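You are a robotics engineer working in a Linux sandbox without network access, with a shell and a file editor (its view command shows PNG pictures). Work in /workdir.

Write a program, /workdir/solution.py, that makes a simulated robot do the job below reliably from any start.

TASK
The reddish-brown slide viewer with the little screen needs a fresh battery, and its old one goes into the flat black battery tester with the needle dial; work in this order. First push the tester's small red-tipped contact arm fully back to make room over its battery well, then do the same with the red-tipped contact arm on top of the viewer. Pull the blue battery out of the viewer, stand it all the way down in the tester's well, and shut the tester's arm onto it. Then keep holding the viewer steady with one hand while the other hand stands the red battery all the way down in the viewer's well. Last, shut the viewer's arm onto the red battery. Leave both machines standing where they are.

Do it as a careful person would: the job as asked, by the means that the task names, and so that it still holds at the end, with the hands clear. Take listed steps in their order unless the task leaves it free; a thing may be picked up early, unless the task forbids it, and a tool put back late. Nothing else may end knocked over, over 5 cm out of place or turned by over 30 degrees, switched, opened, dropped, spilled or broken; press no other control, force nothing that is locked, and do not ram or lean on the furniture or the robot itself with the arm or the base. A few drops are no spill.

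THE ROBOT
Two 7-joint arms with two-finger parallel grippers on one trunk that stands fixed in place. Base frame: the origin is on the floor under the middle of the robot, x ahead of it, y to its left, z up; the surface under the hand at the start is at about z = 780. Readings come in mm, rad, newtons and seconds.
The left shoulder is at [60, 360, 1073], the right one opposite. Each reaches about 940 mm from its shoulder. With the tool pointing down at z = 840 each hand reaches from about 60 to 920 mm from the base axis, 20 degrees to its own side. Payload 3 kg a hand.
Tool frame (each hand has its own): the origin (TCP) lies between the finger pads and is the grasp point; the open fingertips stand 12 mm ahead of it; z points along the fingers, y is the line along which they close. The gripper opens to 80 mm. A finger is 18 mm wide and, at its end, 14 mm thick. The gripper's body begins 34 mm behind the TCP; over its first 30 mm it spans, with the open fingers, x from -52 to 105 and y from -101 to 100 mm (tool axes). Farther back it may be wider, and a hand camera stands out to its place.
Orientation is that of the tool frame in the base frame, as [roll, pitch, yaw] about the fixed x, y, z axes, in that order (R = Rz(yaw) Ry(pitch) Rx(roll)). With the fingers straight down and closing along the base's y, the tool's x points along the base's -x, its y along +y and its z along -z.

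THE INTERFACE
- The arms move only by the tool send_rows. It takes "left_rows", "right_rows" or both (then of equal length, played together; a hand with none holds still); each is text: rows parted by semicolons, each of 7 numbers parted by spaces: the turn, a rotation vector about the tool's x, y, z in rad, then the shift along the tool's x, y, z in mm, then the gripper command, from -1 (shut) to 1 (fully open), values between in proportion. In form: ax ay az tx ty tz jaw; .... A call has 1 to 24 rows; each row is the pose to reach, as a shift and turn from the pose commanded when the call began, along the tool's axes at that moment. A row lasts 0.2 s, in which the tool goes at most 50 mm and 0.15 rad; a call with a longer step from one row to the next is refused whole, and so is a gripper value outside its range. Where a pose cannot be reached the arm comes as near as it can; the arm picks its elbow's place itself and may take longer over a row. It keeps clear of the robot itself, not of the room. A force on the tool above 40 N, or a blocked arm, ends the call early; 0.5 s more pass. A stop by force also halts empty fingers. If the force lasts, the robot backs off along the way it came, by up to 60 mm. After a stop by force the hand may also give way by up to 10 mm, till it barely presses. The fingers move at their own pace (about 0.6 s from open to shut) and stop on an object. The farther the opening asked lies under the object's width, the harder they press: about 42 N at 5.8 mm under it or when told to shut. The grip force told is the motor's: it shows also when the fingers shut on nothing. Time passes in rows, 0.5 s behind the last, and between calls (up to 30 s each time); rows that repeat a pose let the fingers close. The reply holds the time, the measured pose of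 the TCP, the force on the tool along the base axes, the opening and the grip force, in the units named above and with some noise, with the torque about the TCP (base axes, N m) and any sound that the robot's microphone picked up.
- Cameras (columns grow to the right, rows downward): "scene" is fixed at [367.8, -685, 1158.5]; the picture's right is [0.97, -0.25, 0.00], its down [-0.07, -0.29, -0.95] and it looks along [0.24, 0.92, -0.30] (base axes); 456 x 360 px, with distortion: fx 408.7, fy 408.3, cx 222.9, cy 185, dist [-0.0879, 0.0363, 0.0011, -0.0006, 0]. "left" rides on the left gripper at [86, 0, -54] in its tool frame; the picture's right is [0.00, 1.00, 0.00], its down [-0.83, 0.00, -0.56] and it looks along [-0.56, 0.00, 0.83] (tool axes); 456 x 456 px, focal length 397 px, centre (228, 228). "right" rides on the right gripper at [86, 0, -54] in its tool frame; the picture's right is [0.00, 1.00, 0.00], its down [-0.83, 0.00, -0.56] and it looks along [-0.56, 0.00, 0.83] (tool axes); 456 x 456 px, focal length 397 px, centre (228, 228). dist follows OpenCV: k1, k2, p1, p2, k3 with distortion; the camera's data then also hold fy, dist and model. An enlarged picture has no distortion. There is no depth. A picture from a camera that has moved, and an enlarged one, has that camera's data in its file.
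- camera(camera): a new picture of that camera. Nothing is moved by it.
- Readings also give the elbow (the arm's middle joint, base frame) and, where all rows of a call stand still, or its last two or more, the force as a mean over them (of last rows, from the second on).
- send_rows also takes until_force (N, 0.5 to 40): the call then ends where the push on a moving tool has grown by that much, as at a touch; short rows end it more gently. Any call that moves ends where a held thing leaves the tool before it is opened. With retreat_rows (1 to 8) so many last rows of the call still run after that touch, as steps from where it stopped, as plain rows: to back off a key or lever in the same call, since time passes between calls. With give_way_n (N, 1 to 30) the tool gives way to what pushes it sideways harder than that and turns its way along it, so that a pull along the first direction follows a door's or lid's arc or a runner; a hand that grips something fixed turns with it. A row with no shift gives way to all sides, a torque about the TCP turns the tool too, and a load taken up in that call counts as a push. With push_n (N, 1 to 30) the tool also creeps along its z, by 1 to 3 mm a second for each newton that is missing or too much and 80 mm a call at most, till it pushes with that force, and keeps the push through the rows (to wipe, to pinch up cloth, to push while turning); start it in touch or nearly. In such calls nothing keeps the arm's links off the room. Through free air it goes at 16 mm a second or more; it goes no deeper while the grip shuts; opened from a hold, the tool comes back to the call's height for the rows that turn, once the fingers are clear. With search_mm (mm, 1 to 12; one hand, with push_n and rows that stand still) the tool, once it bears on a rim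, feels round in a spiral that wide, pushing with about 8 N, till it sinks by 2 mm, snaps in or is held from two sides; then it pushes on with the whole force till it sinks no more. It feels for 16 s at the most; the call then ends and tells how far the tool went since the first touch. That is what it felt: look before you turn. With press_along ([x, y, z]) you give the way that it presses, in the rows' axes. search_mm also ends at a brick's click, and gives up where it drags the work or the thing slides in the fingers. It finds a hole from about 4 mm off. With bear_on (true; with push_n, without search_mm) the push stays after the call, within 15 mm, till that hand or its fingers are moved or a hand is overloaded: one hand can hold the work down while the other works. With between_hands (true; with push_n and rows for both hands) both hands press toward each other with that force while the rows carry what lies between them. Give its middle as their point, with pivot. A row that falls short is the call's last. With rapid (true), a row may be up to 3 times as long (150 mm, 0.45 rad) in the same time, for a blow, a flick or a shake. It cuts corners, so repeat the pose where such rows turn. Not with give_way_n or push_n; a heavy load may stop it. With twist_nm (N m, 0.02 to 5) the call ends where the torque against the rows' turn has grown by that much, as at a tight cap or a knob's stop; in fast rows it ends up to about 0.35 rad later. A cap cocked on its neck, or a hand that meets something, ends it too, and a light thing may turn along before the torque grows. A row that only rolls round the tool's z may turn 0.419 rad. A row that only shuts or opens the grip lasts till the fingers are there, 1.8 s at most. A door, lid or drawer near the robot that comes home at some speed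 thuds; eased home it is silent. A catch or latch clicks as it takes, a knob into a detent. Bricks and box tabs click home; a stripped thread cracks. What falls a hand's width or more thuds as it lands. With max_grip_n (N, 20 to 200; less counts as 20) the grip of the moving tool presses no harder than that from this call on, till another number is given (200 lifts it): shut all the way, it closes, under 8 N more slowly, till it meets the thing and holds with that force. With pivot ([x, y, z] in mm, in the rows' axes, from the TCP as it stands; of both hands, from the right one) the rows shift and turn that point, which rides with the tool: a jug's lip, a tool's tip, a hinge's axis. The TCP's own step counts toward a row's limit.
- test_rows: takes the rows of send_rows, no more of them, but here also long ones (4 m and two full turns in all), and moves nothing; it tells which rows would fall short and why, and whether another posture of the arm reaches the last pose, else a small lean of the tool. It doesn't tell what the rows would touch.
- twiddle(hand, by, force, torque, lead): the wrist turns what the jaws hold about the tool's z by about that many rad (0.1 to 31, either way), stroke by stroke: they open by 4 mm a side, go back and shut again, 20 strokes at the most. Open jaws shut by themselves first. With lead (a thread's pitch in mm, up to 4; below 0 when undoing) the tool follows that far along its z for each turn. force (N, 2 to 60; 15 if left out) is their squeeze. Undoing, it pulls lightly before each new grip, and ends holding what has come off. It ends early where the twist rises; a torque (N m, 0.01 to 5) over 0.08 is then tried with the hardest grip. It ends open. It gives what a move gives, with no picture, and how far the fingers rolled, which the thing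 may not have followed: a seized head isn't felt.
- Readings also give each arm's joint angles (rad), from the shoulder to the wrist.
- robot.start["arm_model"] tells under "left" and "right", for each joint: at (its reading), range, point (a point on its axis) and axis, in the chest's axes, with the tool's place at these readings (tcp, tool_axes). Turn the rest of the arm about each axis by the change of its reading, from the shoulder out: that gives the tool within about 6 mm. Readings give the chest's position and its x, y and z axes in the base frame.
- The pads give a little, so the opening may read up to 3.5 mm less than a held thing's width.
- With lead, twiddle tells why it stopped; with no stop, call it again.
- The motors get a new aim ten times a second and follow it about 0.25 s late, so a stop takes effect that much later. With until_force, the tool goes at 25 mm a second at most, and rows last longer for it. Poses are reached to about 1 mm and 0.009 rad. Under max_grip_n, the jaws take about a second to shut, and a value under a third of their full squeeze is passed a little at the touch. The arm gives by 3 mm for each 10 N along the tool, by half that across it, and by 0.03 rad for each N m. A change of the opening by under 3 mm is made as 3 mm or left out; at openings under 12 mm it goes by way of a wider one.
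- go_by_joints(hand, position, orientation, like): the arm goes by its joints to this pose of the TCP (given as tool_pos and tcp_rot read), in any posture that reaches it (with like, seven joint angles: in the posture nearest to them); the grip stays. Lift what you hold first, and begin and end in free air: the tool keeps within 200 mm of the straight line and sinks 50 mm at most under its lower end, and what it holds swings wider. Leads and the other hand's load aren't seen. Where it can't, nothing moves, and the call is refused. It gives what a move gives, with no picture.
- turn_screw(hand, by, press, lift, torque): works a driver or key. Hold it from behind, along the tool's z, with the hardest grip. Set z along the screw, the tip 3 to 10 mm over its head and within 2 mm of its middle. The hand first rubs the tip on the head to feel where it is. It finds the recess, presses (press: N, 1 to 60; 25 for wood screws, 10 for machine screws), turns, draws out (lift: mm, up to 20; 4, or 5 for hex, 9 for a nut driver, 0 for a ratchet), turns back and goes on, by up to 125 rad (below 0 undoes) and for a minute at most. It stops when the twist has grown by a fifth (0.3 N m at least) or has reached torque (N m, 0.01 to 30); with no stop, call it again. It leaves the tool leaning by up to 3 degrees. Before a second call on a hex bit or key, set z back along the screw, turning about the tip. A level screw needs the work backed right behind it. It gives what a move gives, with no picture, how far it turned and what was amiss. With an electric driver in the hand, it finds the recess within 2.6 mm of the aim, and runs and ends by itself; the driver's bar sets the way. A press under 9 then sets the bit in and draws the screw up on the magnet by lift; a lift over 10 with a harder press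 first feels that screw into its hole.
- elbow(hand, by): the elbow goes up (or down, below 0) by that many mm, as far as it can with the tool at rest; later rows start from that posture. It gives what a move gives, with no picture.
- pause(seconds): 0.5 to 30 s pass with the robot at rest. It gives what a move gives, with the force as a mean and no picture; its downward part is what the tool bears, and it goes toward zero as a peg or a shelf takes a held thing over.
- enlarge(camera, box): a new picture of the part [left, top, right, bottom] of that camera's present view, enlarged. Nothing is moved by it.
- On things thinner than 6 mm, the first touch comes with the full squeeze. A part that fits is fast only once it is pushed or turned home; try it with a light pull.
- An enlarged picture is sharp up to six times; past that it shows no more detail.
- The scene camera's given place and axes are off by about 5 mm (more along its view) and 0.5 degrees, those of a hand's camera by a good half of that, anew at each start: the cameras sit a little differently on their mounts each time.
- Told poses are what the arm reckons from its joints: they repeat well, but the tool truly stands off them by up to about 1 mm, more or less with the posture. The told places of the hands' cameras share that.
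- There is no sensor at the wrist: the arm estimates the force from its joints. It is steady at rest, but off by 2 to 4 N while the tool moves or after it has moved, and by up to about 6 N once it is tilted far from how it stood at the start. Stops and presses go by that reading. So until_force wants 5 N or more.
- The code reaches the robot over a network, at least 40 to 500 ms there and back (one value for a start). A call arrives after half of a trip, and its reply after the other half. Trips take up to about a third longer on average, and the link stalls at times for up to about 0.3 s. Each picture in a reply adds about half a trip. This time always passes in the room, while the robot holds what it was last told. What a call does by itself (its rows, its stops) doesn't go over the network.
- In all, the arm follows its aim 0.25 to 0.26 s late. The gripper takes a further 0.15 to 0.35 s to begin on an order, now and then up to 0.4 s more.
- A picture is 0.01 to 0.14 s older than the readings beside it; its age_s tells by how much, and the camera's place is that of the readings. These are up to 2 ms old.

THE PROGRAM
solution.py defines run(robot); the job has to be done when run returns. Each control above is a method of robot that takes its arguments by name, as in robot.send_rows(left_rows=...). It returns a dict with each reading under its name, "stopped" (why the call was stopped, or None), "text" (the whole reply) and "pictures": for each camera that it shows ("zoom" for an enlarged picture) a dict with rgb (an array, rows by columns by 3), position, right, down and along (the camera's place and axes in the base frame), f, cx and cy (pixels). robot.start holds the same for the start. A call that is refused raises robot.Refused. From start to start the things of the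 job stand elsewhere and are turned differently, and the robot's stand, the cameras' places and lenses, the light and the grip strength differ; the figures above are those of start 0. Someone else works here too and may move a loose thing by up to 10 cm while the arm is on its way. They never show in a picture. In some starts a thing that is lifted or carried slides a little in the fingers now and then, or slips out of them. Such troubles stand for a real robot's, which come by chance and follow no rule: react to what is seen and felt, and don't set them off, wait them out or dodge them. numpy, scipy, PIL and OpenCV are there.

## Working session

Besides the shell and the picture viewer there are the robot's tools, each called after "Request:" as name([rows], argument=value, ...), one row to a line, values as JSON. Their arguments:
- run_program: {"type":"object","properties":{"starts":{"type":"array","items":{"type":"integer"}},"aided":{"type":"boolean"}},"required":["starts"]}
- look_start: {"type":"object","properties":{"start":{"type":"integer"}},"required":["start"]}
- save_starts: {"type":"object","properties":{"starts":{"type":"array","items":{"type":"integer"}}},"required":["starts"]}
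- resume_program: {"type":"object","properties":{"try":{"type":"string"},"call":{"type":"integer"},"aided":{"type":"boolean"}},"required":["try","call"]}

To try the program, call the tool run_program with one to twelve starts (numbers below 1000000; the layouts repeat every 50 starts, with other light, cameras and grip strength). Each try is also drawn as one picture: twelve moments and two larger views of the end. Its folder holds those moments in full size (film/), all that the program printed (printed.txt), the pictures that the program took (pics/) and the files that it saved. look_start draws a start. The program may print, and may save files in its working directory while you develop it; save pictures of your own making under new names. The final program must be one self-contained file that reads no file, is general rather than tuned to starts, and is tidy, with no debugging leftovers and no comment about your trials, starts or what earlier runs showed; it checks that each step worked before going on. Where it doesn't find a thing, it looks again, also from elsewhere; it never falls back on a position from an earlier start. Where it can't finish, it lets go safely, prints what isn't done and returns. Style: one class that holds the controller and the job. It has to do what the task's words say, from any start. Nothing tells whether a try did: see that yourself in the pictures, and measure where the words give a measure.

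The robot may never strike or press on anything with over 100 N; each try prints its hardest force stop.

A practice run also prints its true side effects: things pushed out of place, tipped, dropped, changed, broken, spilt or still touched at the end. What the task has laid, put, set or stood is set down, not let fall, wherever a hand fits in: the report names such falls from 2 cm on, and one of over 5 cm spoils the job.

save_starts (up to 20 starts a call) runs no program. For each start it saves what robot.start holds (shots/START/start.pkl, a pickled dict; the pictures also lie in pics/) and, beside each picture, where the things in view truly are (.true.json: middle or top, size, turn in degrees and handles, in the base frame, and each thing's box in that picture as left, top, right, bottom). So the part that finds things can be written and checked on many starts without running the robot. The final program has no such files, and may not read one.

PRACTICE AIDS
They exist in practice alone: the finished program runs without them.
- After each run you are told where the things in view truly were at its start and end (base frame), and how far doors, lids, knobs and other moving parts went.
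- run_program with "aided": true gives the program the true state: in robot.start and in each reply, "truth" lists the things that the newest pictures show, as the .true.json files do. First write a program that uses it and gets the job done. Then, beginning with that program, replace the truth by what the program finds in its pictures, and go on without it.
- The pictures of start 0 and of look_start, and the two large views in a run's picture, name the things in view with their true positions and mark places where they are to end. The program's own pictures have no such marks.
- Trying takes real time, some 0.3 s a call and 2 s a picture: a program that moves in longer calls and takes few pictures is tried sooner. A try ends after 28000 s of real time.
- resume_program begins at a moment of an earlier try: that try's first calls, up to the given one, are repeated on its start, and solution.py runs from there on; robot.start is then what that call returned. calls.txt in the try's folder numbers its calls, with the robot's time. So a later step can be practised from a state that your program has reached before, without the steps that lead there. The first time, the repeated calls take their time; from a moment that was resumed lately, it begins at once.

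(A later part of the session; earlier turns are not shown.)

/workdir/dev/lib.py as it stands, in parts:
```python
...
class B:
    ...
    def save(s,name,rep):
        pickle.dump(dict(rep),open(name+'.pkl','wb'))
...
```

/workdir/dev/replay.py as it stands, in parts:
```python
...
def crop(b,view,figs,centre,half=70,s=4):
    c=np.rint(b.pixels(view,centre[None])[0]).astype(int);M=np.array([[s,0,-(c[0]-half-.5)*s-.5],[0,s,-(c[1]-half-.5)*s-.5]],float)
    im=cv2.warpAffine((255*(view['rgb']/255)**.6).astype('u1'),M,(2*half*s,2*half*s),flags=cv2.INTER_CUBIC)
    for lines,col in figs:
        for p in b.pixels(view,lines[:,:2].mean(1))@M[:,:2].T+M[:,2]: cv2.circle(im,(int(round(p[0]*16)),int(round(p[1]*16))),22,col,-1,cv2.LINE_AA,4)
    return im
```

Request:
run_program(starts=[800,802,805,809,813,817,821,826,831,836,841,846])

```text
start 800: the program ran to its end; ended at 242 s after 141 calls; force stops 0; side effects: none; picture: runs/054_start800/film.png
truly, at the start (base frame, mm): tester contact arm middle [627.0, 90.0, 846.0], turned to -0.0 degrees (shut 0.0, open 100.0); viewer contact arm middle [630.0, -76.0, 877.0], turned to 1.8 degrees (shut 0.0, open 100.0); battery middle [637.0, -78.0, 850.0], turned 69.0 degrees; tester well top [635.0, 90.0, 795.0], turned -90.0 degrees; slide viewer middle [636.0, -34.0, 827.0], turned -111.0 degrees; battery middle [545.0, -213.0, 805.0], turned -114.0 degrees; viewer battery well top [637.0, -78.0, 825.0], turned -111.0 degrees; test key middle [610.0, 152.0, 824.0], slid to -0.0 (shut 0.0, open 4.0); battery tester middle [630.0, 130.0, 812.0], turned -90.0 degrees; viewer switch middle [574.0, -51.0, 816.0], turned to 0.0 degrees (shut 0.0, open 60.0); book plate middle [772.0, 285.0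, 780.0], turned -88.0 degrees; old statement middle [772.0, 110.0, 780.0], turned -92.0 degrees; stamp pad middle [600.0, 500.0, 787.0], turned 90.0 degrees; tare key middle [752.0, 436.0, 805.0], slid to -0.0 (shut 0.0, open 4.0)
truly, at the end (base frame, mm): tester contact arm middle [631.0, 90.0, 847.0], turned to 1.4 degrees (shut 0.0, open 100.0); viewer contact arm middle [632.0, -72.0, 877.0], turned to 1.4 degrees (shut 0.0, open 100.0); battery middle [639.0, 89.0, 820.0], turned 61.0 degrees; slide viewer middle [638.0, -31.0, 827.0], turned -111.0 degrees; battery middle [639.0, -75.0, 850.0], turned 29.0 degrees; viewer battery well top [639.0, -75.0, 825.0], turned -111.0 degrees; stamp pad middle [600.0, 500.0, 787.0], turned 90.0 degrees
truly, parts that move: tester contact arm turns from 0 (shut) to 100 (open) degrees: -0 at the start, -0 to 100 on the way, 1.4 at the end; viewer contact arm turns from 0 (shut) to 100 (open) degrees: 1.8 at the start, 1.1 to 100 on the way, 1.4 at the end; test key slides from 0 (shut) to 4 (open) mm: -0 at the start, -0 to -0 on the way, -0 at the end; viewer switch turns from 0 (shut) to 60 (open) degrees: 0 at the start, 0 to 0 on the way, 0 at the end; tare key slides from 0 (shut) to 4 (open) mm: -0 at the start, -0 to -0 on the way, -0 at the end

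start 802: the program ran to its end; ended at 253 s after 134 calls; force stops 0; side effects: none; picture: runs/054_start802/film.png
truly, at the start (base frame, mm): tester contact arm middle [577.0, 90.0, 846.0], turned to -0.0 degrees (shut 0.0, open 100.0); viewer contact arm middle [647.0, -357.0, 877.0], turned to 1.8 degrees (shut 0.0, open 100.0); battery middle [654.0, -360.0, 850.0], turned 64.0 degrees; tester well top [585.0, 90.0, 795.0], turned -90.0 degrees; slide viewer middle [656.0, -316.0, 827.0], turned -116.0 degrees; battery middle [682.0, -108.0, 805.0], turned 170.0 degrees; viewer battery well top [654.0, -360.0, 825.0], turned -116.0 degrees; test key middle [560.0, 152.0, 824.0], slid to -0.0 (shut 0.0, open 4.0); battery tester middle [580.0, 130.0, 812.0], turned -90.0 degrees; old statement middle [722.0, 110.0, 780.0], turned -92.0 degrees; book plate middle [722.0, 285.0, 780.0], turned -88.0 degrees; viewer switch middle [593.0, -329.0, 816.0], turned to 0.0 degrees (shut 0.0, open 60.0); seed envelope middle [850.0, 110.0, 780.0], turned -89.0 degrees; tare key middle [702.0, 436.0, 805.0], slid to -0.0 (shut 0.0, open 4.0); record card middle [850.0, 285.0, 780.0], turned -90.0 degrees
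truly, at the end (base frame, mm): tester contact arm middle [580.0, 90.0, 847.0], turned to 1.6 degrees (shut 0.0, open 100.0); viewer contact arm middle [649.0, -353.0, 877.0], turned to 1.4 degrees (shut 0.0, open 100.0); battery middle [587.0, 90.0, 820.0], turned 93.0 degrees; tester well top [587.0, 90.0, 795.0], turned -89.0 degrees; slide viewer middle [658.0, -312.0, 827.0], turned -116.0 degrees; battery middle [656.0, -355.0, 850.0], turned 135.0 degrees; viewer battery well top [656.0, -356.0, 825.0], turned -116.0 degrees; stamp pad middle [550.0, 500.0, 787.0], turned 90.0 degrees; viewer switch middle [595.0, -324.0, 816.0], turned to 0.0 degrees (shut 0.0, open 60.0); tare key middle [702.0, 436.0, 805.0], slid to -0.0 (shut 0.0, open 4.0); test key middle [561.0, 152.0, 824.0], slid to -0.0 (shut 0.0, open 4.0)
truly, parts that move: tester contact arm turns from 0 (shut) to 100 (open) degrees: -0 at the start, -0 to 100 on the way, 1.6 at the end; viewer contact arm turns from 0 (shut) to 100 (open) degrees: 1.8 at the start, 1 to 100 on the way, 1.4 at the end; test key slides from 0 (shut) to 4 (open) mm: -0 at the start, -0 to -0 on the way, -0 at the end; viewer switch turns from 0 (shut) to 60 (open) degrees: 0 at the start, 0 to 0 on the way, 0 at the end; tare key slides from 0 (shut) to 4 (open) mm: -0 at the start, -0 to -0 on the way, -0 at the end; number wheel turns from 0 (shut) to 270 (open) degrees: 0 at the start, 0 to 0 on the way, 0 at the end; repeat switch slides from 0 (shut) to 30 (open) mm: 0 at the start, 0 to 0 on the way, 0 at the end; adding machine plus key slides from 0 (shut) to 4 (open) mm: -0 at the start, -0 to -0 on the way, -0 at the end

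start 805: the program ran to its end; ended at 274 s after 145 calls; force stops 0; side effects: none; picture: runs/054_start805/film.png
truly, at the start (base frame, mm): tester contact arm middle [577.0, 140.0, 846.0], turned to -0.0 degrees (shut 0.0, open 100.0); viewer contact arm middle [636.0, -277.0, 877.0], turned to 1.8 degrees (shut 0.0, open 100.0); battery middle [633.0, -284.0, 850.0], turned -28.0 degrees; tester well top [585.0, 140.0, 795.0], turned -90.0 degrees; slide viewer middle [677.0, -288.0, 827.0], turned 152.0 degrees; battery middle [487.0, -114.0, 805.0], turned 86.0 degrees; viewer battery well top [633.0, -284.0, 825.0], turned 152.0 degrees; test key middle [560.0, 202.0, 824.0], slid to -0.0 (shut 0.0, open 4.0); battery tester middle [580.0, 180.0, 812.0], turned -90.0 degrees; viewer switch middle [667.0, -224.0, 816.0], turned to 0.0 degrees (shut 0.0, open 60.0); old statement middle [722.0, 160.0, 780.0], turned -92.0 degrees; sorting table middle drawer middle [611.0, -200.0, 683.0], slid to 0.0 (shut 0.0, open 288.0); rechargeable battery middle [800.0, -340.0, 805.0], turned -71.0 degrees
truly, at the end (base frame, mm): tester contact arm middle [578.0, 141.0, 847.0], turned to 1.3 degrees (shut 0.0, open 100.0); viewer contact arm middle [640.0, -282.0, 877.0], turned to 1.7 degrees (shut 0.0, open 100.0); battery middle [585.0, 140.0, 820.0], turned 55.0 degrees; tester well top [585.0, 141.0, 795.0], turned -90.0 degrees; slide viewer middle [680.0, -292.0, 827.0], turned 152.0 degrees; battery middle [635.0, -288.0, 850.0], turned -138.0 degrees; viewer battery well top [636.0, -288.0, 825.0], turned 152.0 degrees; test key middle [560.0, 203.0, 824.0], slid to -0.0 (shut 0.0, open 4.0); battery tester middle [580.0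, 181.0, 812.0], turned -90.0 degrees
truly, parts that move: tester contact arm turns from 0 (shut) to 100 (open) degrees: -0 at the start, -0 to 100 on the way, 1.3 at the end; viewer contact arm turns from 0 (shut) to 100 (open) degrees: 1.8 at the start, 1.2 to 100 on the way, 1.7 at the end; test key slides from 0 (shut) to 4 (open) mm: -0 at the start, -0 to -0 on the way, -0 at the end; viewer switch turns from 0 (shut) to 60 (open) degrees: 0 at the start, 0 to 0 on the way, 0 at the end; sorting table middle drawer slides from 0 (shut) to 288 (open) mm: 0 at the start, 0 to 0 on the way, 0 at the end; tare key slides from 0 (shut) to 4 (open) mm: -0 at the start, -0 to -0 on the way, -0 at the end; seal press lever turns from 0 (shut) to 36 (open) degrees: -0 at the start, -0 to -0 on the way, -0 at the end

start 809: the program ran to its end; ended at 253 s after 138 calls; force stops 0; side effects: none; picture: runs/054_start809/film.png
truly, at the start (base frame, mm): tester contact arm middle [577.0, 90.0, 846.0], turned to -0.0 degrees (shut 0.0, open 100.0); viewer contact arm middle [541.0, -110.0, 877.0], turned to 1.8 degrees (shut 0.0, open 100.0); battery middle [533.0, -110.0, 850.0], turned -90.0 degrees; tester well top [585.0, 90.0, 795.0], turned -90.0 degrees; slide viewer middle [551.0, -151.0, 827.0], turned 90.0 degrees; battery middle [442.0, 93.0, 805.0], turned 129.0 degrees; viewer battery well top [533.0, -110.0, 825.0], turned 90.0 degrees; test key middle [560.0, 152.0, 824.0], slid to -0.0 (shut 0.0, open 4.0); battery tester middle [580.0, 130.0, 812.0], turned -90.0 degrees; viewer switch middle [602.0, -112.0, 816.0], turned to 0.0 degrees (shut 0.0, open 60.0); rechargeable battery middle [800.0, -390.0, 805.0], turned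 -71.0 degrees; book plate middle [722.0, 285.0, 780.0], turned -88.0 degrees; rechargeable battery middle [800.0, -435.0, 805.0], turned -180.0 degrees; tare key middle [702.0, 436.0, 805.0], slid to -0.0 (shut 0.0, open 4.0); stamp pad middle [550.0, 500.0, 787.0], turned 90.0 degrees; battery middle [800.0, -480.0, 805.0], turned -157.0 degrees
truly, at the end (base frame, mm): tester contact arm middle [578.0, 91.0, 847.0], turned to 1.5 degrees (shut 0.0, open 100.0); viewer contact arm middle [540.0, -109.0, 877.0], turned to 1.6 degrees (shut 0.0, open 100.0); battery middle [586.0, 90.0, 820.0], turned 90.0 degrees; tester well top [586.0, 91.0, 795.0], turned -90.0 degrees; slide viewer middle [550.0, -150.0, 827.0], turned 90.0 degrees; battery middle [532.0, -109.0, 850.0], turned 154.0 degrees; viewer battery well top [533.0, -109.0, 825.0], turned 90.0 degrees; stamp pad middle [550.0, 500.0, 787.0], turned 90.0 degrees; tare key middle [702.0, 436.0, 805.0], slid to -0.0 (shut 0.0, open 4.0); test key middle [560.0, 153.0, 824.0], slid to -0.0 (shut 0.0, open 4.0)
truly, parts that move: tester contact arm turns from 0 (shut) to 100 (open) degrees: -0 at the start, -0 to 100 on the way, 1.5 at the end; viewer contact arm turns from 0 (shut) to 100 (open) degrees: 1.8 at the start, 1.1 to 100 on the way, 1.6 at the end; test key slides from 0 (shut) to 4 (open) mm: -0 at the start, -0 to -0 on the way, -0 at the end; viewer switch turns from 0 (shut) to 60 (open) degrees: 0 at the start, 0 to 0 on the way, 0 at the end; tare key slides from 0 (shut) to 4 (open) mm: -0 at the start, -0 to -0 on the way, -0 at the end; sorting table left drawer slides from 0 (shut) to 288 (open) mm: 0 at the start, 0 to 0 on the way, 0 at the end; sorting table middle drawer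 slides from 0 (shut) to 288 (open) mm: 0 at the start, 0 to 0 on the way, 0 at the end

start 813: the program ran to its end; ended at 292 s after 140 calls; force stops 0; side effects: none; picture: runs/054_start813/film.png
truly, at the start (base frame, mm): tester contact arm middle [577.0, 190.0, 846.0], turned to -0.0 degrees (shut 0.0, open 100.0); viewer contact arm middle [476.0, -50.0, 877.0], turned to 1.8 degrees (shut 0.0, open 100.0); battery middle [477.0, -58.0, 850.0], turned 15.0 degrees; tester well top [585.0, 190.0, 795.0], turned -90.0 degrees; slide viewer middle [513.0, -30.0, 827.0], turned -165.0 degrees; battery middle [439.0, 62.0, 805.0], turned 155.0 degrees; viewer battery well top [478.0, -58.0, 825.0], turned -165.0 degrees; test key middle [560.0, 252.0, 824.0], slid to -0.0 (shut 0.0, open 4.0); battery tester middle [580.0, 230.0, 812.0], turned -90.0 degrees; rechargeable battery middle [800.0, -290.0, 805.0], turned -71.0 degrees; book plate middle [722.0, 385.0, 780.0], turned -88.0 degrees; tare key middle [702.0, 536.0, 805.0], slid to -0.0 (shut 0.0, open 4.0); rechargeable battery middle [800.0, -335.0, 805.0], turned -180.0 degrees; battery middle [800.0, -380.0, 805.0], turned -157.0 degrees; old statement middle [722.0, 210.0, 780.0], turned -92.0 degrees; stamp pad middle [550.0, 600.0, 787.0], turned 90.0 degrees
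truly, at the end (base frame, mm): tester contact arm middle [580.0, 190.0, 847.0], turned to 1.4 degrees (shut 0.0, open 100.0); viewer contact arm middle [476.0, -51.0, 877.0], turned to 1.5 degrees (shut 0.0, open 100.0); battery middle [587.0, 190.0, 820.0], turned 82.0 degrees; tester well top [587.0, 190.0, 795.0], turned -89.0 degrees; slide viewer middle [513.0, -30.0, 827.0], turned -165.0 degrees; battery middle [478.0, -58.0, 850.0], turned 157.0 degrees; viewer battery well top [478.0, -58.0, 825.0], turned -165.0 degrees; stamp pad middle [550.0, 600.0, 787.0], turned 90.0 degrees; test key middle [561.0, 252.0, 824.0], slid to -0.0 (shut 0.0, open 4.0); battery tester middle [581.0, 230.0, 812.0], turned -89.0 degrees
truly, parts that move: tester contact arm turns from 0 (shut) to 100 (open) degrees: -0 at the start, -0 to 100 on the way, 1.4 at the end; viewer contact arm turns from 0 (shut) to 100 (open) degrees: 1.8 at the start, 1 to 100 on the way, 1.5 at the end; test key slides from 0 (shut) to 4 (open) mm: -0 at the start, -0 to -0 on the way, -0 at the end; tare key slides from 0 (shut) to 4 (open) mm: -0 at the start, -0 to -0 on the way, -0 at the end; viewer switch turns from 0 (shut) to 60 (open) degrees: 0 at the start, 0 to 0 on the way, 0 at the end

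start 817: the program ran to its end; ended at 246 s after 138 calls; force stops 0; side effects: none; picture: runs/054_start817/film.png
truly, at the start (base frame, mm): tester contact arm middle [627.0, 190.0, 846.0], turned to -0.0 degrees (shut 0.0, open 100.0); viewer contact arm middle [662.0, -47.0, 877.0], turned to 1.8 degrees (shut 0.0, open 100.0); battery middle [660.0, -54.0, 850.0], turned -9.0 degrees; tester well top [635.0, 190.0, 795.0], turned -90.0 degrees; slide viewer middle [704.0, -44.0, 827.0], turned 171.0 degrees; battery middle [546.0, -32.0, 805.0], turned -172.0 degrees; viewer battery well top [660.0, -54.0, 825.0], turned 171.0 degrees; test key middle [610.0, 252.0, 824.0], slid to -0.0 (shut 0.0, open 4.0); battery tester middle [630.0, 230.0, 812.0], turned -90.0 degrees; rechargeable battery middle [850.0, -290.0, 805.0], turned -71.0 degrees; rechargeable battery middle [850.0, -335.0, 805.0], turned -180.0 degrees; old statement middle [772.0, 210.0, 780.0], turned -92.0 degrees; staple strip middle [915.0, -180.0, 783.0], turned -90.0 degrees; rubber stamp middle [925.0, -70.0, 819.0], turned -90.0 degrees; battery middle [850.0, -380.0, 805.0], turned -157.0 degrees; staple strip middle [915.0, -215.0, 783.0], turned -83.0 degrees
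truly, at the end (base frame, mm): tester contact arm middle [629.0, 192.0, 847.0], turned to 1.4 degrees (shut 0.0, open 100.0); viewer contact arm middle [665.0, -49.0, 877.0], turned to 1.5 degrees (shut 0.0, open 100.0); battery middle [636.0, 192.0, 820.0], turned 81.0 degrees; tester well top [636.0, 192.0, 795.0], turned -90.0 degrees; slide viewer middle [707.0, -46.0, 827.0], turned 171.0 degrees; battery middle [663.0, -57.0, 850.0], turned -103.0 degrees; viewer battery well top [664.0, -56.0, 825.0], turned 171.0 degrees; stamp pad middle [600.0, 600.0, 787.0], turned 90.0 degrees; test key middle [611.0, 254.0, 824.0], slid to -0.0 (shut 0.0, open 4.0); battery tester middle [631.0, 232.0, 812.0], turned -90.0 degrees
truly, parts that move: tester contact arm turns from 0 (shut) to 100 (open) degrees: -0 at the start, -0 to 100 on the way, 1.4 at the end; viewer contact arm turns from 0 (shut) to 100 (open) degrees: 1.8 at the start, 1.1 to 100 on the way, 1.5 at the end; test key slides from 0 (shut) to 4 (open) mm: -0 at the start, -0 to -0 on the way, -0 at the end; sorting table left drawer slides from 0 (shut) to 288 (open) mm: 0 at the start, 0 to 0 on the way, 0 at the end; viewer switch turns from 0 (shut) to 60 (open) degrees: 0 at the start, 0 to 0 on the way, 0 at the end; tare key slides from 0 (shut) to 4 (open) mm: -0 at the start, -0 to -0 on the way, -0 at the end; seal press lever turns from 0 (shut) to 36 (open) degrees: -0 at the start, -0 to -0 on the way, -0 at the end

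start 821: the program ran to its end; ended at 302 s after 161 calls; force stops 0; side effects: none; picture: runs/054_start821/film.png
truly, at the start (base frame, mm): tester contact arm middle [577.0, 90.0, 846.0], turned to -0.0 degrees (shut 0.0, open 100.0); viewer contact arm middle [706.0, -84.0, 877.0], turned to 1.8 degrees (shut 0.0, open 100.0); battery middle [699.0, -85.0, 850.0], turned -79.0 degrees; tester well top [585.0, 90.0, 795.0], turned -90.0 degrees; slide viewer middle [724.0, -122.0, 827.0], turned 101.0 degrees; battery middle [460.0, 87.0, 805.0], turned 146.0 degrees; viewer battery well top [699.0, -85.0, 825.0], turned 101.0 degrees; test key middle [560.0, 152.0, 824.0], slid to -0.0 (shut 0.0, open 4.0); battery tester middle [580.0, 130.0, 812.0], turned -90.0 degrees; old statement middle [722.0, 110.0, 780.0], turned -92.0 degrees; book plate middle [722.0, 285.0, 780.0], turned -88.0 degrees; tare key middle [702.0, 436.0, 805.0], slid to -0.0 (shut 0.0, open 4.0); viewer switch middle [767.0, -74.0, 816.0], turned to 0.0 degrees (shut 0.0, open 60.0); seed envelope middle [850.0, 110.0, 780.0], turned -89.0 degrees
truly, at the end (base frame, mm): tester contact arm middle [579.0, 91.0, 847.0], turned to 1.4 degrees (shut 0.0, open 100.0); viewer contact arm middle [706.0, -84.0, 877.0], turned to 1.4 degrees (shut 0.0, open 100.0); battery middle [586.0, 90.0, 820.0], turned 59.0 degrees; tester well top [586.0, 91.0, 795.0], turned -89.0 degrees; slide viewer middle [724.0, -123.0, 827.0], turned 100.0 degrees; battery middle [699.0, -85.0, 850.0], turned 38.0 degrees; stamp pad middle [550.0, 500.0, 787.0], turned 90.0 degrees; tare key middle [702.0, 436.0, 805.0], slid to -0.0 (shut 0.0, open 4.0); test key middle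 [560.0, 153.0, 824.0], slid to -0.0 (shut 0.0, open 4.0)
truly, parts that move: tester contact arm turns from 0 (shut) to 100 (open) degrees: -0 at the start, -0 to 100 on the way, 1.4 at the end; viewer contact arm turns from 0 (shut) to 100 (open) degrees: 1.8 at the start, 1.1 to 100 on the way, 1.4 at the end; test key slides from 0 (shut) to 4 (open) mm: -0 at the start, -0 to -0 on the way, -0 at the end; tare key slides from 0 (shut) to 4 (open) mm: -0 at the start, -0 to -0 on the way, -0 at the end; viewer switch turns from 0 (shut) to 60 (open) degrees: 0 at the start, 0 to 0 on the way, 0 at the end; repeat switch slides from 0 (shut) to 30 (open) mm: 0 at the start, 0 to 0 on the way, 0 at the end; adding machine zero key slides from 0 (shut) to 4 (open) mm: -0 at the start, -0 to -0 on the way, -0 at the end; adding machine three key slides from 0 (shut) to 4 (open) mm: -0 at the start, -0 to -0 on the way, -0 at the end

start 826: the program ran to its end; ended at 274 s after 131 calls; force stops 0; side effects: none; picture: runs/054_start826/film.png
truly, at the start (base frame, mm): tester contact arm middle [577.0, 190.0, 846.0], turned to -0.0 degrees (shut 0.0, open 100.0); viewer contact arm middle [571.0, -224.0, 877.0], turned to 1.8 degrees (shut 0.0, open 100.0); battery middle [577.0, -219.0, 850.0], turned 132.0 degrees; tester well top [585.0, 190.0, 795.0], turned -90.0 degrees; slide viewer middle [537.0, -200.0, 827.0], turned -48.0 degrees; battery middle [429.0, -100.0, 805.0], turned 160.0 degrees; viewer battery well top [577.0, -219.0, 825.0], turned -48.0 degrees; test key middle [560.0, 252.0, 824.0], slid to -0.0 (shut 0.0, open 4.0); viewer switch middle [524.0, -264.0, 816.0], turned to 0.0 degrees (shut 0.0, open 60.0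); battery tester middle [580.0, 230.0, 812.0], turned -90.0 degrees; old statement middle [722.0, 210.0, 780.0], turned -92.0 degrees; book plate middle [722.0, 385.0, 780.0], turned -88.0 degrees; seed envelope middle [850.0, 210.0, 780.0], turned -89.0 degrees; rechargeable battery middle [800.0, -290.0, 805.0], turned -71.0 degrees
truly, at the end (base frame, mm): tester contact arm middle [578.0, 192.0, 847.0], turned to 1.4 degrees (shut 0.0, open 100.0); viewer contact arm middle [571.0, -224.0, 877.0], turned to 1.7 degrees (shut 0.0, open 100.0); battery middle [585.0, 192.0, 820.0], turned 82.0 degrees; tester well top [585.0, 192.0, 795.0], turned -91.0 degrees; slide viewer middle [536.0, -200.0, 827.0], turned -48.0 degrees; battery middle [577.0, -218.0, 850.0], turned -57.0 degrees; viewer battery well top [577.0, -219.0, 825.0], turned -48.0 degrees; stamp pad middle [550.0, 600.0, 787.0], turned 90.0 degrees; viewer switch middle [524.0, -263.0, 816.0], turned to 0.0 degrees (shut 0.0, open 60.0); test key middle [561.0, 255.0, 824.0], slid to -0.0 (shut 0.0, open 4.0); battery tester middle [580.0, 232.0, 812.0], turned -91.0 degrees; tare key middle [702.0, 536.0, 805.0], slid to -0.0 (shut 0.0, open 4.0)
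truly, parts that move: tester contact arm turns from 0 (shut) to 100 (open) degrees: -0 at the start, -0 to 100 on the way, 1.4 at the end; viewer contact arm turns from 0 (shut) to 100 (open) degrees: 1.8 at the start, 1 to 100 on the way, 1.7 at the end; test key slides from 0 (shut) to 4 (open) mm: -0 at the start, -0 to -0 on the way, -0 at the end; viewer switch turns from 0 (shut) to 60 (open) degrees: 0 at the start, 0 to 0 on the way, 0 at the end; tare key slides from 0 (shut) to 4 (open) mm: -0 at the start, -0 to -0 on the way, -0 at the end

start 831: the program ran to its end; ended at 285 s after 136 calls; force stops 0; side effects: none; picture: runs/054_start831/film.png
truly, at the start (base frame, mm): tester contact arm middle [577.0, 190.0, 846.0], turned to -0.0 degrees (shut 0.0, open 100.0); viewer contact arm middle [707.0, -209.0, 877.0], turned to 1.8 degrees (shut 0.0, open 100.0); battery middle [714.0, -211.0, 850.0], turned 78.0 degrees; tester well top [585.0, 190.0, 795.0], turned -90.0 degrees; slide viewer middle [706.0, -167.0, 827.0], turned -102.0 degrees; battery middle [706.0, 32.0, 805.0], turned -162.0 degrees; viewer battery well top [714.0, -211.0, 825.0], turned -102.0 degrees; test key middle [560.0, 252.0, 824.0], slid to -0.0 (shut 0.0, open 4.0); battery tester middle [580.0, 230.0, 812.0], turned -90.0 degrees; viewer switch middle [647.0, -195.0, 816.0], turned to 0.0 degrees (shut 0.0, open 60.0); old statement middle [722.0, 210.0, 780.0], turned -92.0 degrees; rechargeable battery middle [800.0, -290.0, 805.0], turned -71.0 degrees; rechargeable battery middle [800.0, -335.0, 805.0], turned -180.0 degrees; book plate middle [722.0, 385.0, 780.0], turned -88.0 degrees; battery middle [800.0, -380.0, 805.0], turned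 -157.0 degrees
truly, at the end (base frame, mm): tester contact arm middle [578.0, 191.0, 847.0], turned to 1.5 degrees (shut 0.0, open 100.0); viewer contact arm middle [709.0, -206.0, 877.0], turned to 1.5 degrees (shut 0.0, open 100.0); battery middle [586.0, 190.0, 820.0], turned 89.0 degrees; tester well top [585.0, 191.0, 795.0], turned -90.0 degrees; slide viewer middle [707.0, -164.0, 827.0], turned -102.0 degrees; battery middle [716.0, -208.0, 850.0], turned -52.0 degrees; viewer battery well top [716.0, -208.0, 825.0], turned -102.0 degrees; stamp pad middle [550.0, 600.0, 787.0], turned 90.0 degrees; test key middle [560.0, 252.0, 824.0], slid to -0.0 (shut 0.0, open 4.0); battery tester middle [580.0, 231.0, 812.0], turned -90.0 degrees; tare key middle [702.0, 536.0, 805.0], slid to -0.0 (shut 0.0, open 4.0)
truly, parts that move: tester contact arm turns from 0 (shut) to 100 (open) degrees: -0 at the start, -0 to 100 on the way, 1.5 at the end; viewer contact arm turns from 0 (shut) to 100 (open) degrees: 1.8 at the start, 1.2 to 100 on the way, 1.5 at the end; test key slides from 0 (shut) to 4 (open) mm: -0 at the start, -0 to -0 on the way, -0 at the end; viewer switch turns from 0 (shut) to 60 (open) degrees: 0 at the start, 0 to 0 on the way, 0 at the end; tare key slides from 0 (shut) to 4 (open) mm: -0 at the start, -0 to -0 on the way, -0 at the end; number wheel turns from 0 (shut) to 270 (open) degrees: 0 at the start, 0 to 0 on the way, 0 at the end; seal press lever turns from 0 (shut) to 36 (open) degrees: -0 at the start, -0 to -0 on the way, -0 at the end; coin counter switch slides from 0 (shut) to 25 (open) mm: 0 at the start, 0 to 0 on the way, 0 at the end

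start 836: the program ran to its end; ended at 244 s after 131 calls; force stops 0; side effects: none; picture: runs/054_start836/film.png
truly, at the start (base frame, mm): tester contact arm middle [577.0, 140.0, 846.0], turned to -0.0 degrees (shut 0.0, open 100.0); viewer contact arm middle [565.0, 8.0, 877.0], turned to 1.8 degrees (shut 0.0, open 100.0); battery middle [561.0, 15.0, 850.0], turned -149.0 degrees; tester well top [585.0, 140.0, 795.0], turned -90.0 degrees; slide viewer middle [535.0, -22.0, 827.0], turned 31.0 degrees; battery middle [431.0, 167.0, 805.0], turned 72.0 degrees; viewer battery well top [561.0, 15.0, 825.0], turned 31.0 degrees; test key middle [560.0, 202.0, 824.0], slid to -0.0 (shut 0.0, open 4.0); battery tester middle [580.0, 180.0, 812.0], turned -90.0 degrees; book plate middle [722.0, 335.0, 780.0], turned -88.0 degrees; viewer switch middle [595.0, -45.0, 816.0], turned to 0.0 degrees (shut 0.0, open 60.0); tare key middle [702.0, 486.0, 805.0], slid to -0.0 (shut 0.0, open 4.0); old statement middle [722.0, 160.0, 780.0], turned -92.0 degrees; stamp pad middle [550.0, 550.0, 787.0], turned 90.0 degrees; record card middle [850.0, 335.0, 780.0], turned -90.0 degrees; letter scale middle [770.0, 530.0, 794.0], turned -95.0 degrees
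truly, at the end (base frame, mm): tester contact arm middle [581.0, 139.0, 847.0], turned to 1.6 degrees (shut 0.0, open 100.0); viewer contact arm middle [564.0, 8.0, 877.0], turned to 1.5 degrees (shut 0.0, open 100.0); battery middle [589.0, 139.0, 820.0], turned 102.0 degrees; tester well top [589.0, 139.0, 795.0], turned -88.0 degrees; slide viewer middle [535.0, -22.0, 827.0], turned 31.0 degrees; battery middle [560.0, 16.0, 850.0], turned 13.0 degrees; viewer battery well top [561.0, 15.0, 825.0], turned 31.0 degrees; stamp pad middle [550.0, 550.0, 787.0], turned 90.0 degrees; test key middle [562.0, 200.0, 824.0], slid to -0.0 (shut 0.0, open 4.0); tare key middle [702.0, 486.0, 805.0], slid to -0.0 (shut 0.0, open 4.0)
truly, parts that move: tester contact arm turns from 0 (shut) to 100 (open) degrees: -0 at the start, -0 to 100 on the way, 1.6 at the end; viewer contact arm turns from 0 (shut) to 100 (open) degrees: 1.8 at the start, 1.3 to 100 on the way, 1.5 at the end; test key slides from 0 (shut) to 4 (open) mm: -0 at the start, -0 to -0 on the way, -0 at the end; viewer switch turns from 0 (shut) to 60 (open) degrees: 0 at the start, 0 to 0 on the way, 0 at the end; tare key slides from 0 (shut) to 4 (open) mm: -0 at the start, -0 to -0 on the way, -0 at the end; sorting table left drawer slides from 0 (shut) to 288 (open) mm: 0 at the start, 0 to 0 on the way, 0 at the end

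start 841: the program ran to its end; ended at 260 s after 149 calls; force stops 0; side effects: none; picture: runs/054_start841/film.png
truly, at the start (base frame, mm): tester contact arm middle [577.0, 90.0, 846.0], turned to -0.0 degrees (shut 0.0, open 100.0); viewer contact arm middle [694.0, -276.0, 877.0], turned to 1.8 degrees (shut 0.0, open 100.0); battery middle [701.0, -278.0, 850.0], turned 80.0 degrees; tester well top [585.0, 90.0, 795.0], turned -90.0 degrees; slide viewer middle [691.0, -234.0, 827.0], turned -100.0 degrees; battery middle [486.0, 160.0, 805.0], turned -139.0 degrees; viewer battery well top [701.0, -278.0, 825.0], turned -100.0 degrees; test key middle [560.0, 152.0, 824.0], slid to -0.0 (shut 0.0, open 4.0); battery tester middle [580.0, 130.0, 812.0], turned -90.0 degrees; old statement middle [722.0, 110.0, 780.0], turned -92.0 degrees; book plate middle [722.0, 285.0, 780.0], turned -88.0 degrees; viewer switch middle [634.0, -264.0, 816.0], turned to 0.0 degrees (shut 0.0, open 60.0); seed envelope middle [850.0, 110.0, 780.0], turned -89.0 degrees; record card middle [850.0, 285.0, 780.0], turned -90.0 degrees; sorting table left drawer middle [611.0, 257.0, 683.0], slid to 0.0 (shut 0.0, open 288.0)
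truly, at the end (base frame, mm): tester contact arm middle [579.0, 92.0, 847.0], turned to 1.5 degrees (shut 0.0, open 100.0); viewer contact arm middle [695.0, -270.0, 877.0], turned to 1.4 degrees (shut 0.0, open 100.0); battery middle [587.0, 92.0, 820.0], turned 90.0 degrees; tester well top [587.0, 92.0, 795.0], turned -89.0 degrees; slide viewer middle [692.0, -228.0, 827.0], turned -100.0 degrees; battery middle [702.0, -270.0, 850.0], turned 28.0 degrees; viewer battery well top [702.0, -271.0, 825.0], turned -100.0 degrees; stamp pad middle [550.0, 500.0, 787.0], turned 90.0 degrees; viewer switch middle [635.0, -257.0, 816.0], turned to 0.0 degrees (shut 0.0, open 60.0); test key middle [561.0, 153.0, 824.0], slid to -0.0 (shut 0.0, open 4.0)
truly, parts that move: tester contact arm turns from 0 (shut) to 100 (open) degrees: -0 at the start, -0 to 100 on the way, 1.5 at the end; viewer contact arm turns from 0 (shut) to 100 (open) degrees: 1.8 at the start, 1.1 to 100 on the way, 1.4 at the end; test key slides from 0 (shut) to 4 (open) mm: -0 at the start, -0 to -0 on the way, -0 at the end; viewer switch turns from 0 (shut) to 60 (open) degrees: 0 at the start, 0 to 0 on the way, 0 at the end; sorting table left drawer slides from 0 (shut) to 288 (open) mm: 0 at the start, 0 to 0 on the way, 0 at the end; tare key slides from 0 (shut) to 4 (open) mm: -0 at the start, -0 to -0 on the way, -0 at the end; sorting table middle drawer slides from 0 (shut) to 288 (open) mm: 0 at the start, 0 to 0 on the way, 0 at the end

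start 846: the program ran to its end; ended at 236 s after 132 calls; force stops 0; side effects: none; picture: runs/054_start846/film.png
truly, at the start (base frame, mm): tester contact arm middle [577.0, 140.0, 846.0], turned to -0.0 degrees (shut 0.0, open 100.0); viewer contact arm middle [686.0, -183.0, 877.0], turned to 1.8 degrees (shut 0.0, open 100.0); battery middle [690.0, -189.0, 850.0], turned 34.0 degrees; tester well top [585.0, 140.0, 795.0], turned -90.0 degrees; slide viewer middle [714.0, -151.0, 827.0], turned -146.0 degrees; battery middle [432.0, 62.0, 805.0], turned 108.0 degrees; viewer battery well top [690.0, -189.0, 825.0], turned -146.0 degrees; test key middle [560.0, 202.0, 824.0], slid to -0.0 (shut 0.0, open 4.0); battery tester middle [580.0, 180.0, 812.0], turned -90.0 degrees; viewer switch middle [653.0, -130.0, 816.0], turned to 0.0 degrees (shut 0.0, open 60.0); old statement middle [722.0, 160.0, 780.0], turned -92.0 degrees; book plate middle [722.0, 335.0, 780.0], turned -88.0 degrees; seed envelope middle [850.0, 160.0, 780.0], turned -89.0 degrees
truly, at the end (base frame, mm): tester contact arm middle [578.0, 141.0, 847.0], turned to 1.7 degrees (shut 0.0, open 100.0); viewer contact arm middle [687.0, -182.0, 877.0], turned to 1.4 degrees (shut 0.0, open 100.0); battery middle [586.0, 141.0, 820.0], turned 82.0 degrees; tester well top [586.0, 141.0, 795.0], turned -90.0 degrees; slide viewer middle [715.0, -151.0, 827.0], turned -146.0 degrees; battery middle [691.0, -188.0, 850.0], turned 174.0 degrees; viewer battery well top [691.0, -188.0, 825.0], turned -146.0 degrees; stamp pad middle [550.0, 550.0, 787.0], turned 90.0 degrees; test key middle [560.0, 202.0, 824.0], slid to -0.0 (shut 0.0, open 4.0); battery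 tester middle [580.0, 181.0, 812.0], turned -90.0 degrees
truly, parts that move: tester contact arm turns from 0 (shut) to 100 (open) degrees: -0 at the start, -0 to 100 on the way, 1.7 at the end; viewer contact arm turns from 0 (shut) to 100 (open) degrees: 1.8 at the start, 1.2 to 100 on the way, 1.4 at the end; test key slides from 0 (shut) to 4 (open) mm: -0 at the start, -0 to -0 on the way, -0 at the end; viewer switch turns from 0 (shut) to 60 (open) degrees: 0 at the start, 0 to 0 on the way, 0 at the end; sorting table left drawer slides from 0 (shut) to 288 (open) mm: 0 at the start, 0 to 0 on the way, 0 at the end; sorting table middle drawer slides from 0 (shut) to 288 (open) mm: 0 at the start, 0 to 0 on the way, 0 at the end
```

```bash
cd /workdir; for d in runs/054_start*; do echo -n "${d##*start}: "; awk '{c=$4; printf "%s", (c=="camera"?"C":(c=="send_rows"?"r":"g"))}' $d/calls.txt; echo; cat $d/printed.txt; done; ls runs/054_start821 runs/054_start821/film; cat dev/sheet2.py; grep -c "left the tool" runs/054_start*/calls.txt; sed -n 60,70p runs/054_start821/calls.txt | cut -c1-250
```

```text
800: CCgCCCgCgCgCggCgCgCgggCgCgCgCrgCrrrrgCrrrCrggggCrrrgCrrrCrgggCrrrrgggCrrrrrgggCrCrrrCggCrrrrggCrrrCrgCrggCrCrCrrrggggCrrrCrCrrrCrggCrrrCrggCg
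802: CCCCgCggCgCgCgggCgCgCgCrgCrrrrgCrrrCrggggCrrrgCrrrCrgggCrrrrggCrrrrrggggCrCrrrCggCrrrrgCrrrCrgCrgCrCrCrrrggggCrrrCrCrrrCrgCrrrCrgggCgg
805: CCCCggCgCgCgggCgCgCgCrgCrrrrgCrrrCrggCrrrgggCrrrCrgggggCrrrrggCrrrrrggCrCrrrCrggCrrrggggCrrrCrgCrgggCrCrCrrrggggCrrrCrCrrrCrggCrrrrggCrrrCrgCggg
809: CCgCCCgCgCggCgCgCgggCgCgCgCrgCrrrrgCrrrCrgggCrrrggCrrrCrggCrrrrggCrrrrrggCrCrrrCrggggCrrrggCrrrCrgCrggggCrCrCrrrggCrrrgCrCrrrCrgCrrrCrggCg
813: CCgCCCgCgCggCgCgCgggCgCgCgggCrggCrrrrgCrrrCrgggCrrrggCrrrCrggggCrrrrgCrrrrrgggCrCrrrCgggCrrrrggCrrrCrgCrgCrCrCrrrgggCrrrgCrCrrrCrgCrrrCrggCg
817: CCCCgCggCgCgCgggCgCgCgCrgCrrrrgCrrrCrgggCrrrggggCrrrCrgCrrrrggCrrrrrggCrCrCrCrrrCrggggCrrrgggCrrrCrgCrgCrCrCrrrggggCrrrCrCrrrCrgCrrrCrggCg
821: CCCCgCgCggCgCgCgggCgCgCgCrgCrrrrgCrrrCrgggCrrrgggCrrrCrggggCrrrrggCrrrrrrCgggggCrrrrgCrrrrrggggCrCrrrCrggCrrrgCrrrCrgCrggggCrCrCrrrggggCrrrgCrCrrrCrggCrrrCrgggCg
826: CCCCggCgCgCgggCgCgCgCrgCrrrrgCrrrCrggggCrrrgCrrrCrgggCrrrrgCrrrrrgggCrCrrrCgggCrrrrggCrrrCrgCrgCrCrCrrrggggCrrrgCrCrrrCrgggCrrrCrgg
831: CCCggCgCgCgggCgCgCgCrgCrrrrgCrrrCrgggCrrrgCrrrCrggggCrrrrgggCrrrrrgggggCrCrrrCgggCrrrrggCrrrCrgCrgCrCrCrrrgggggCrrrgCrCrrrCrggCrrrCrgCgg
836: CCgCCCgCgCggCgCgCgggCgCgCgCrgCrrrrgCrrrCrggggCrrrgggCrrrCrggCrrrrrggCrCrrrCrggCrrrggCrrrCrgCrgggCrCrCrrrggggCrrrCrCrrrCrgCrrrCrgCgg
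841: CCCCgCgCggCgCgCgggCgCgCgCrgCrrrrgCrrrCrgggCrrrgCrrrCrggCrrrrggCrrrrrrCgCrrrrgCrrrrrggggCrCrrrCggCrrrrgCrrrCrgCrggCrCrCrrrgggCrrrgCrCrrrCrggCrrrCrggCg
846: CCCCgCgCggCgCgCgggCgCgCgCrgCrrrrgCrrrCrggggCrrrgCrrrCrggCrrrrggCrrrrrgggCrCrrrCggCrrrrggCrrrCrgCrgCrCrCrrrgggCrrrCrCrrrCrgCrrrCrgCgg
runs/054_start821:
calls.txt
film
film.png
pics
printed.txt
solution.py

runs/054_start821/film:
00_0s.png
01_21s.png
02_39s.png
03_61s.png
04_80s.png
05_103s.png
06_123s.png
07_148s.png
08_180s.png
09_226s.png
10_271s.png
11_302s.png
import sys,glob,os
from PIL import Image,ImageDraw
run,out,size,a,b=sys.argv[1],sys.argv[2],int(sys.argv[3]),int(sys.argv[4]),int(sys.argv[5])
F=sorted(glob.glob(f'{run}/pics/*.png'))[a:b or None]
cols=max(1,1500//size);im=Image.new('RGB',(cols*size,-(-len(F)//cols)*size))
for i,f in enumerate(F):
    p=Image.open(f).convert('RGB').resize((size,size),Image.LANCZOS)
    ImageDraw.Draw(p).text((4,4),os.path.basename(f),fill='yellow');im.paste(p,(i%cols*size,i//cols*size))
im.save(out)
runs/054_start800/calls.txt:0
runs/054_start802/calls.txt:0
runs/054_start805/calls.txt:0
runs/054_start809/calls.txt:0
runs/054_start813/calls.txt:0
runs/054_start817/calls.txt:0
runs/054_start821/calls.txt:0
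runs/054_start826/calls.txt:0
runs/054_start831/calls.txt:0
runs/054_start836/calls.txt:0
runs/054_start841/calls.txt:0
runs/054_start846/calls.txt:0
60 111.5 s camera
61 112.5 s send_rows
62 115.2 s send_rows
63 116.6 s send_rows
64 118.6 s send_rows
65 122.1 s go_by_joints
66 123.0 s go_by_joints
67 123.2 s camera
68 124.6 s send_rows
69 126.4 s send_rows
70 127.7 s send_rows
```

View /workdir/runs/054_start821/film.png

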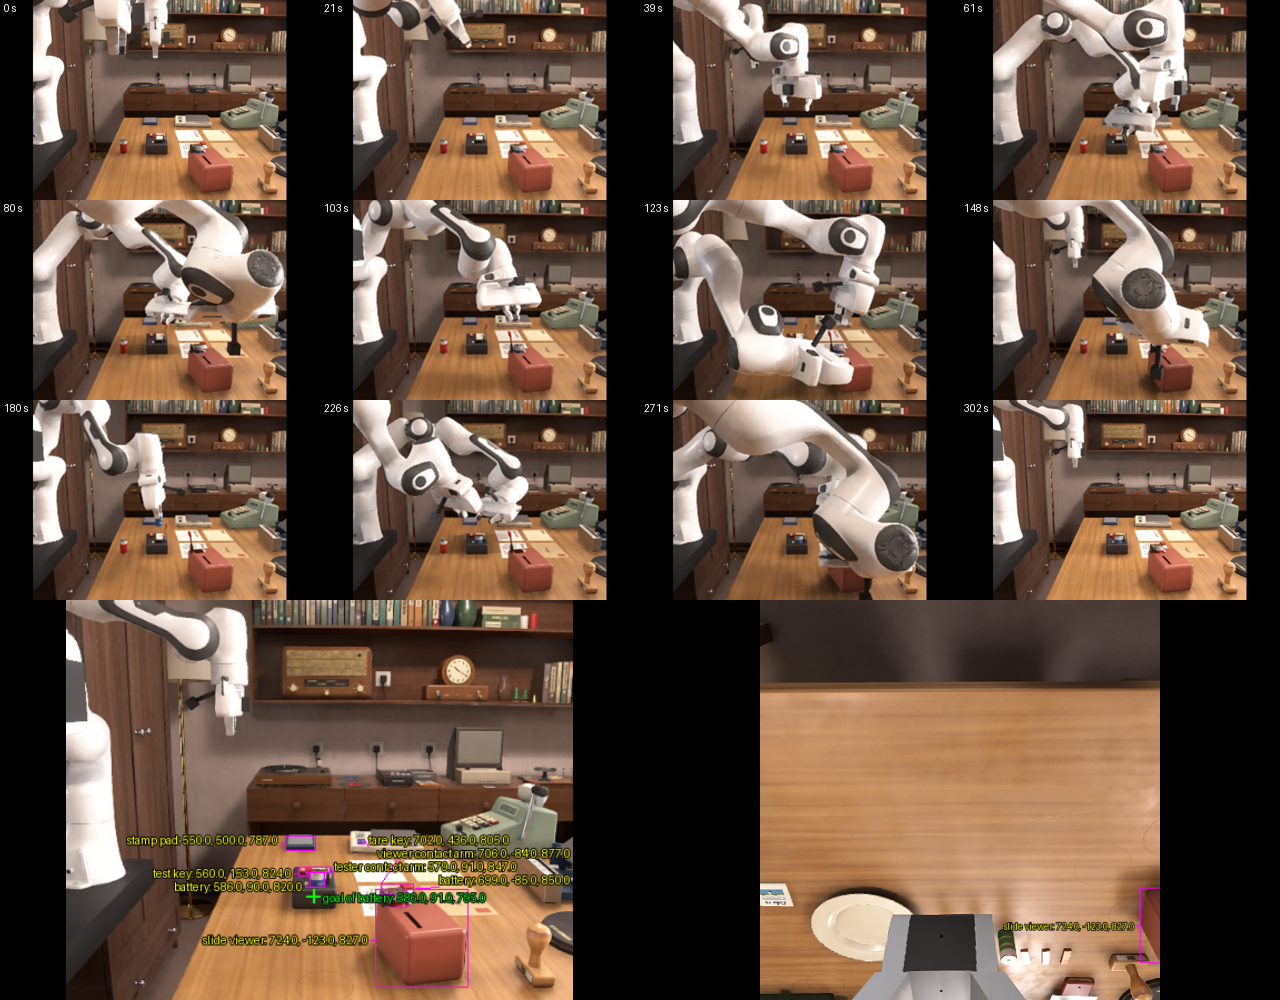

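```bash
cd /workdir; ls runs/054_start821/pics | head -60 | tr '\n' ' '; python3 dev/sheet2.py runs/054_start821 /tmp/a.png 300 17 27; python3 dev/sheet2.py runs/054_start841 /tmp/b.png 300 17 27; python3 - <<'E'
from PIL import Image
a,b=Image.open('/tmp/a.png'),Image.open('/tmp/b.png')
im=Image.new('RGB',(a.width,a.height+b.height));im.paste(a,(0,0));im.paste(b,(0,a.height));im.save('/tmp/c.png')
E
```

```text
000_left.json 000_left.png 000_right.json 000_right.png 000_scene.json 000_scene.png 001_left.json 001_left.png 002_right.json 002_right.png 003_left.json 003_left.png 004_right.json 004_right.png 008_right.json 008_right.png 011_left.json 011_left.png 015_left.json 015_left.png 017_left.json 017_left.png 020_left.json 020_left.png 025_right.json 025_right.png 028_right.json 028_right.png 030_right.json 030_right.png 033_right.json 033_right.png 037_left.json 037_left.png 044_right.json 044_right.png 049_right.json 049_right.png 056_right.json 056_right.png 064_left.json 064_left.png 069_left.json 069_left.png 077_left.json 077_left.png 086_right.json 086_right.png 094_left.json 094_left.png 102_right.json 102_right.png 109_left.json 109_left.png 121_left.json 121_left.png 123_left.json 123_left.png 128_left.json 128_left.png 
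```

View /tmp/c.png

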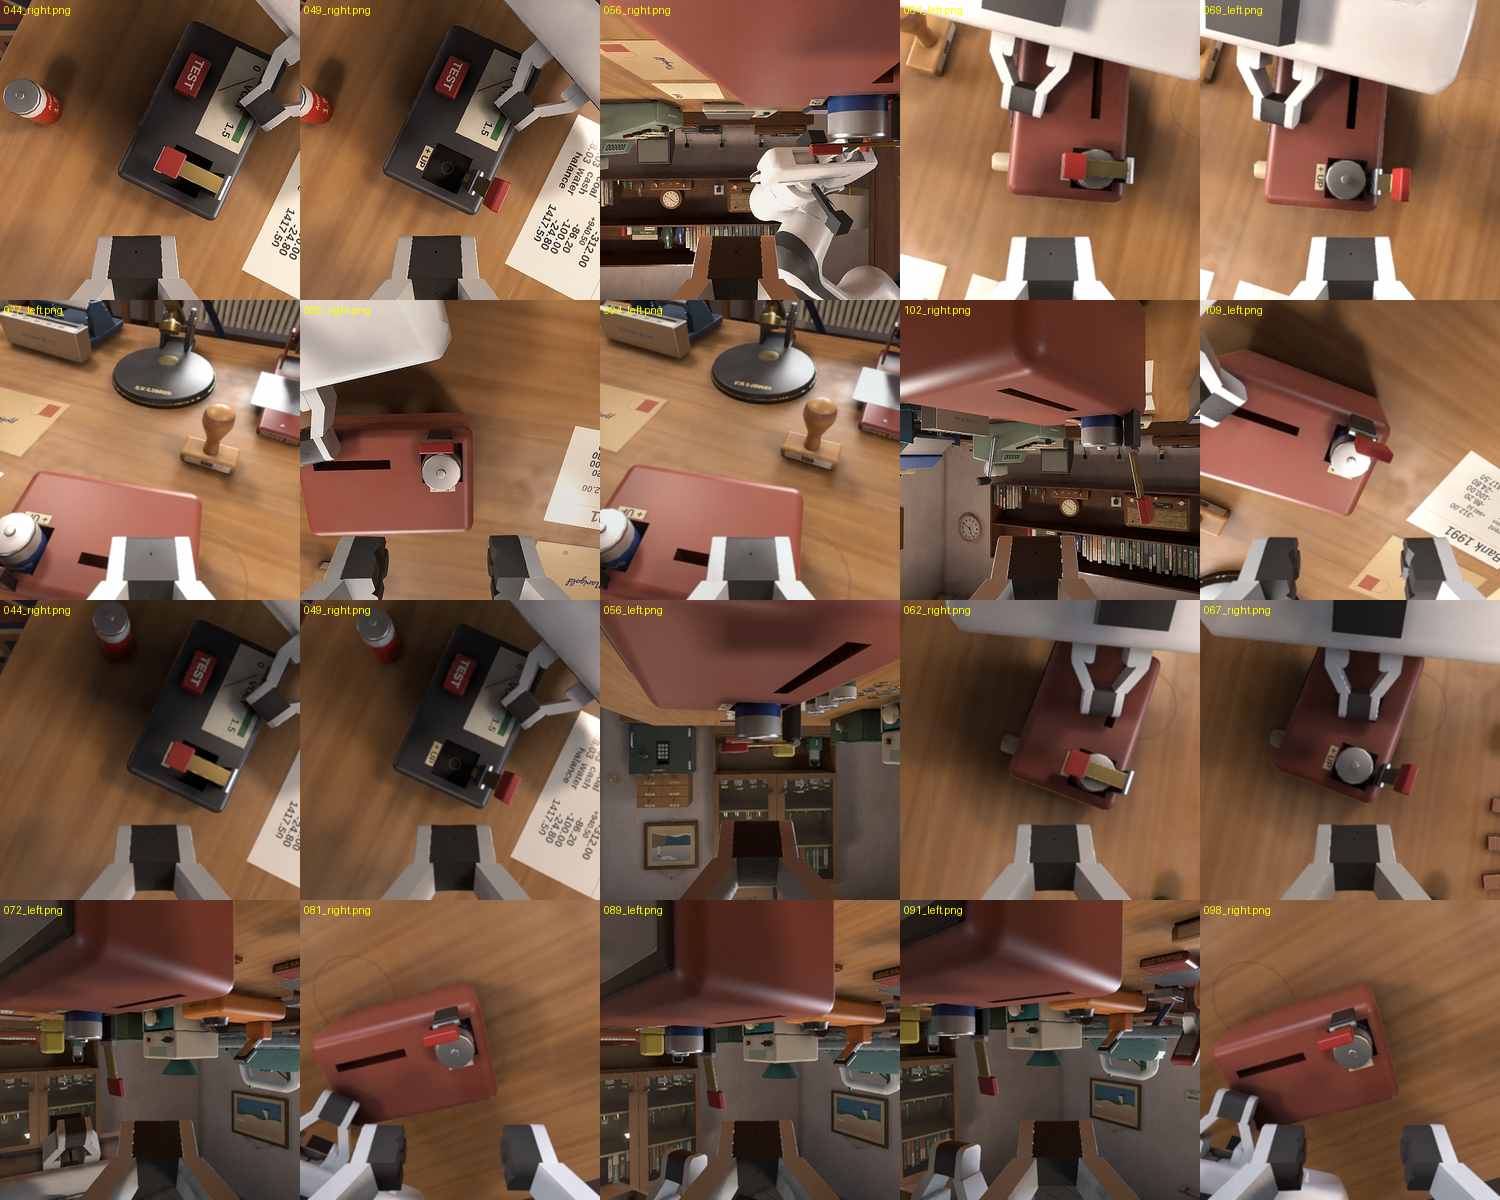

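```bash
cd /workdir; cat > dev/endsheet.py <<'E'
import sys,glob,json,pickle,numpy as np
from PIL import Image,ImageDraw
runs=sorted(glob.glob(f'/workdir/runs/{sys.argv[1]}_start*'));im=Image.new('RGB',(4*390,-(-len(runs)//4)*330))
for i,r in enumerate(runs):
    p=Image.open(sorted(glob.glob(r+'/film/*.png'))[-1]).convert('RGB');w,h=p.size
    p=p.crop((int(w*.2),int(h*.45),int(w*.85),h)).resize((390,330),Image.LANCZOS)
    ImageDraw.Draw(p).text((4,4),r[-3:],fill='yellow');im.paste(p,(i%4*390,i//4*330))
im.save('/tmp/e.png');print(w,h)
E
python3 dev/endsheet.py 054
```

```text
640 400
```

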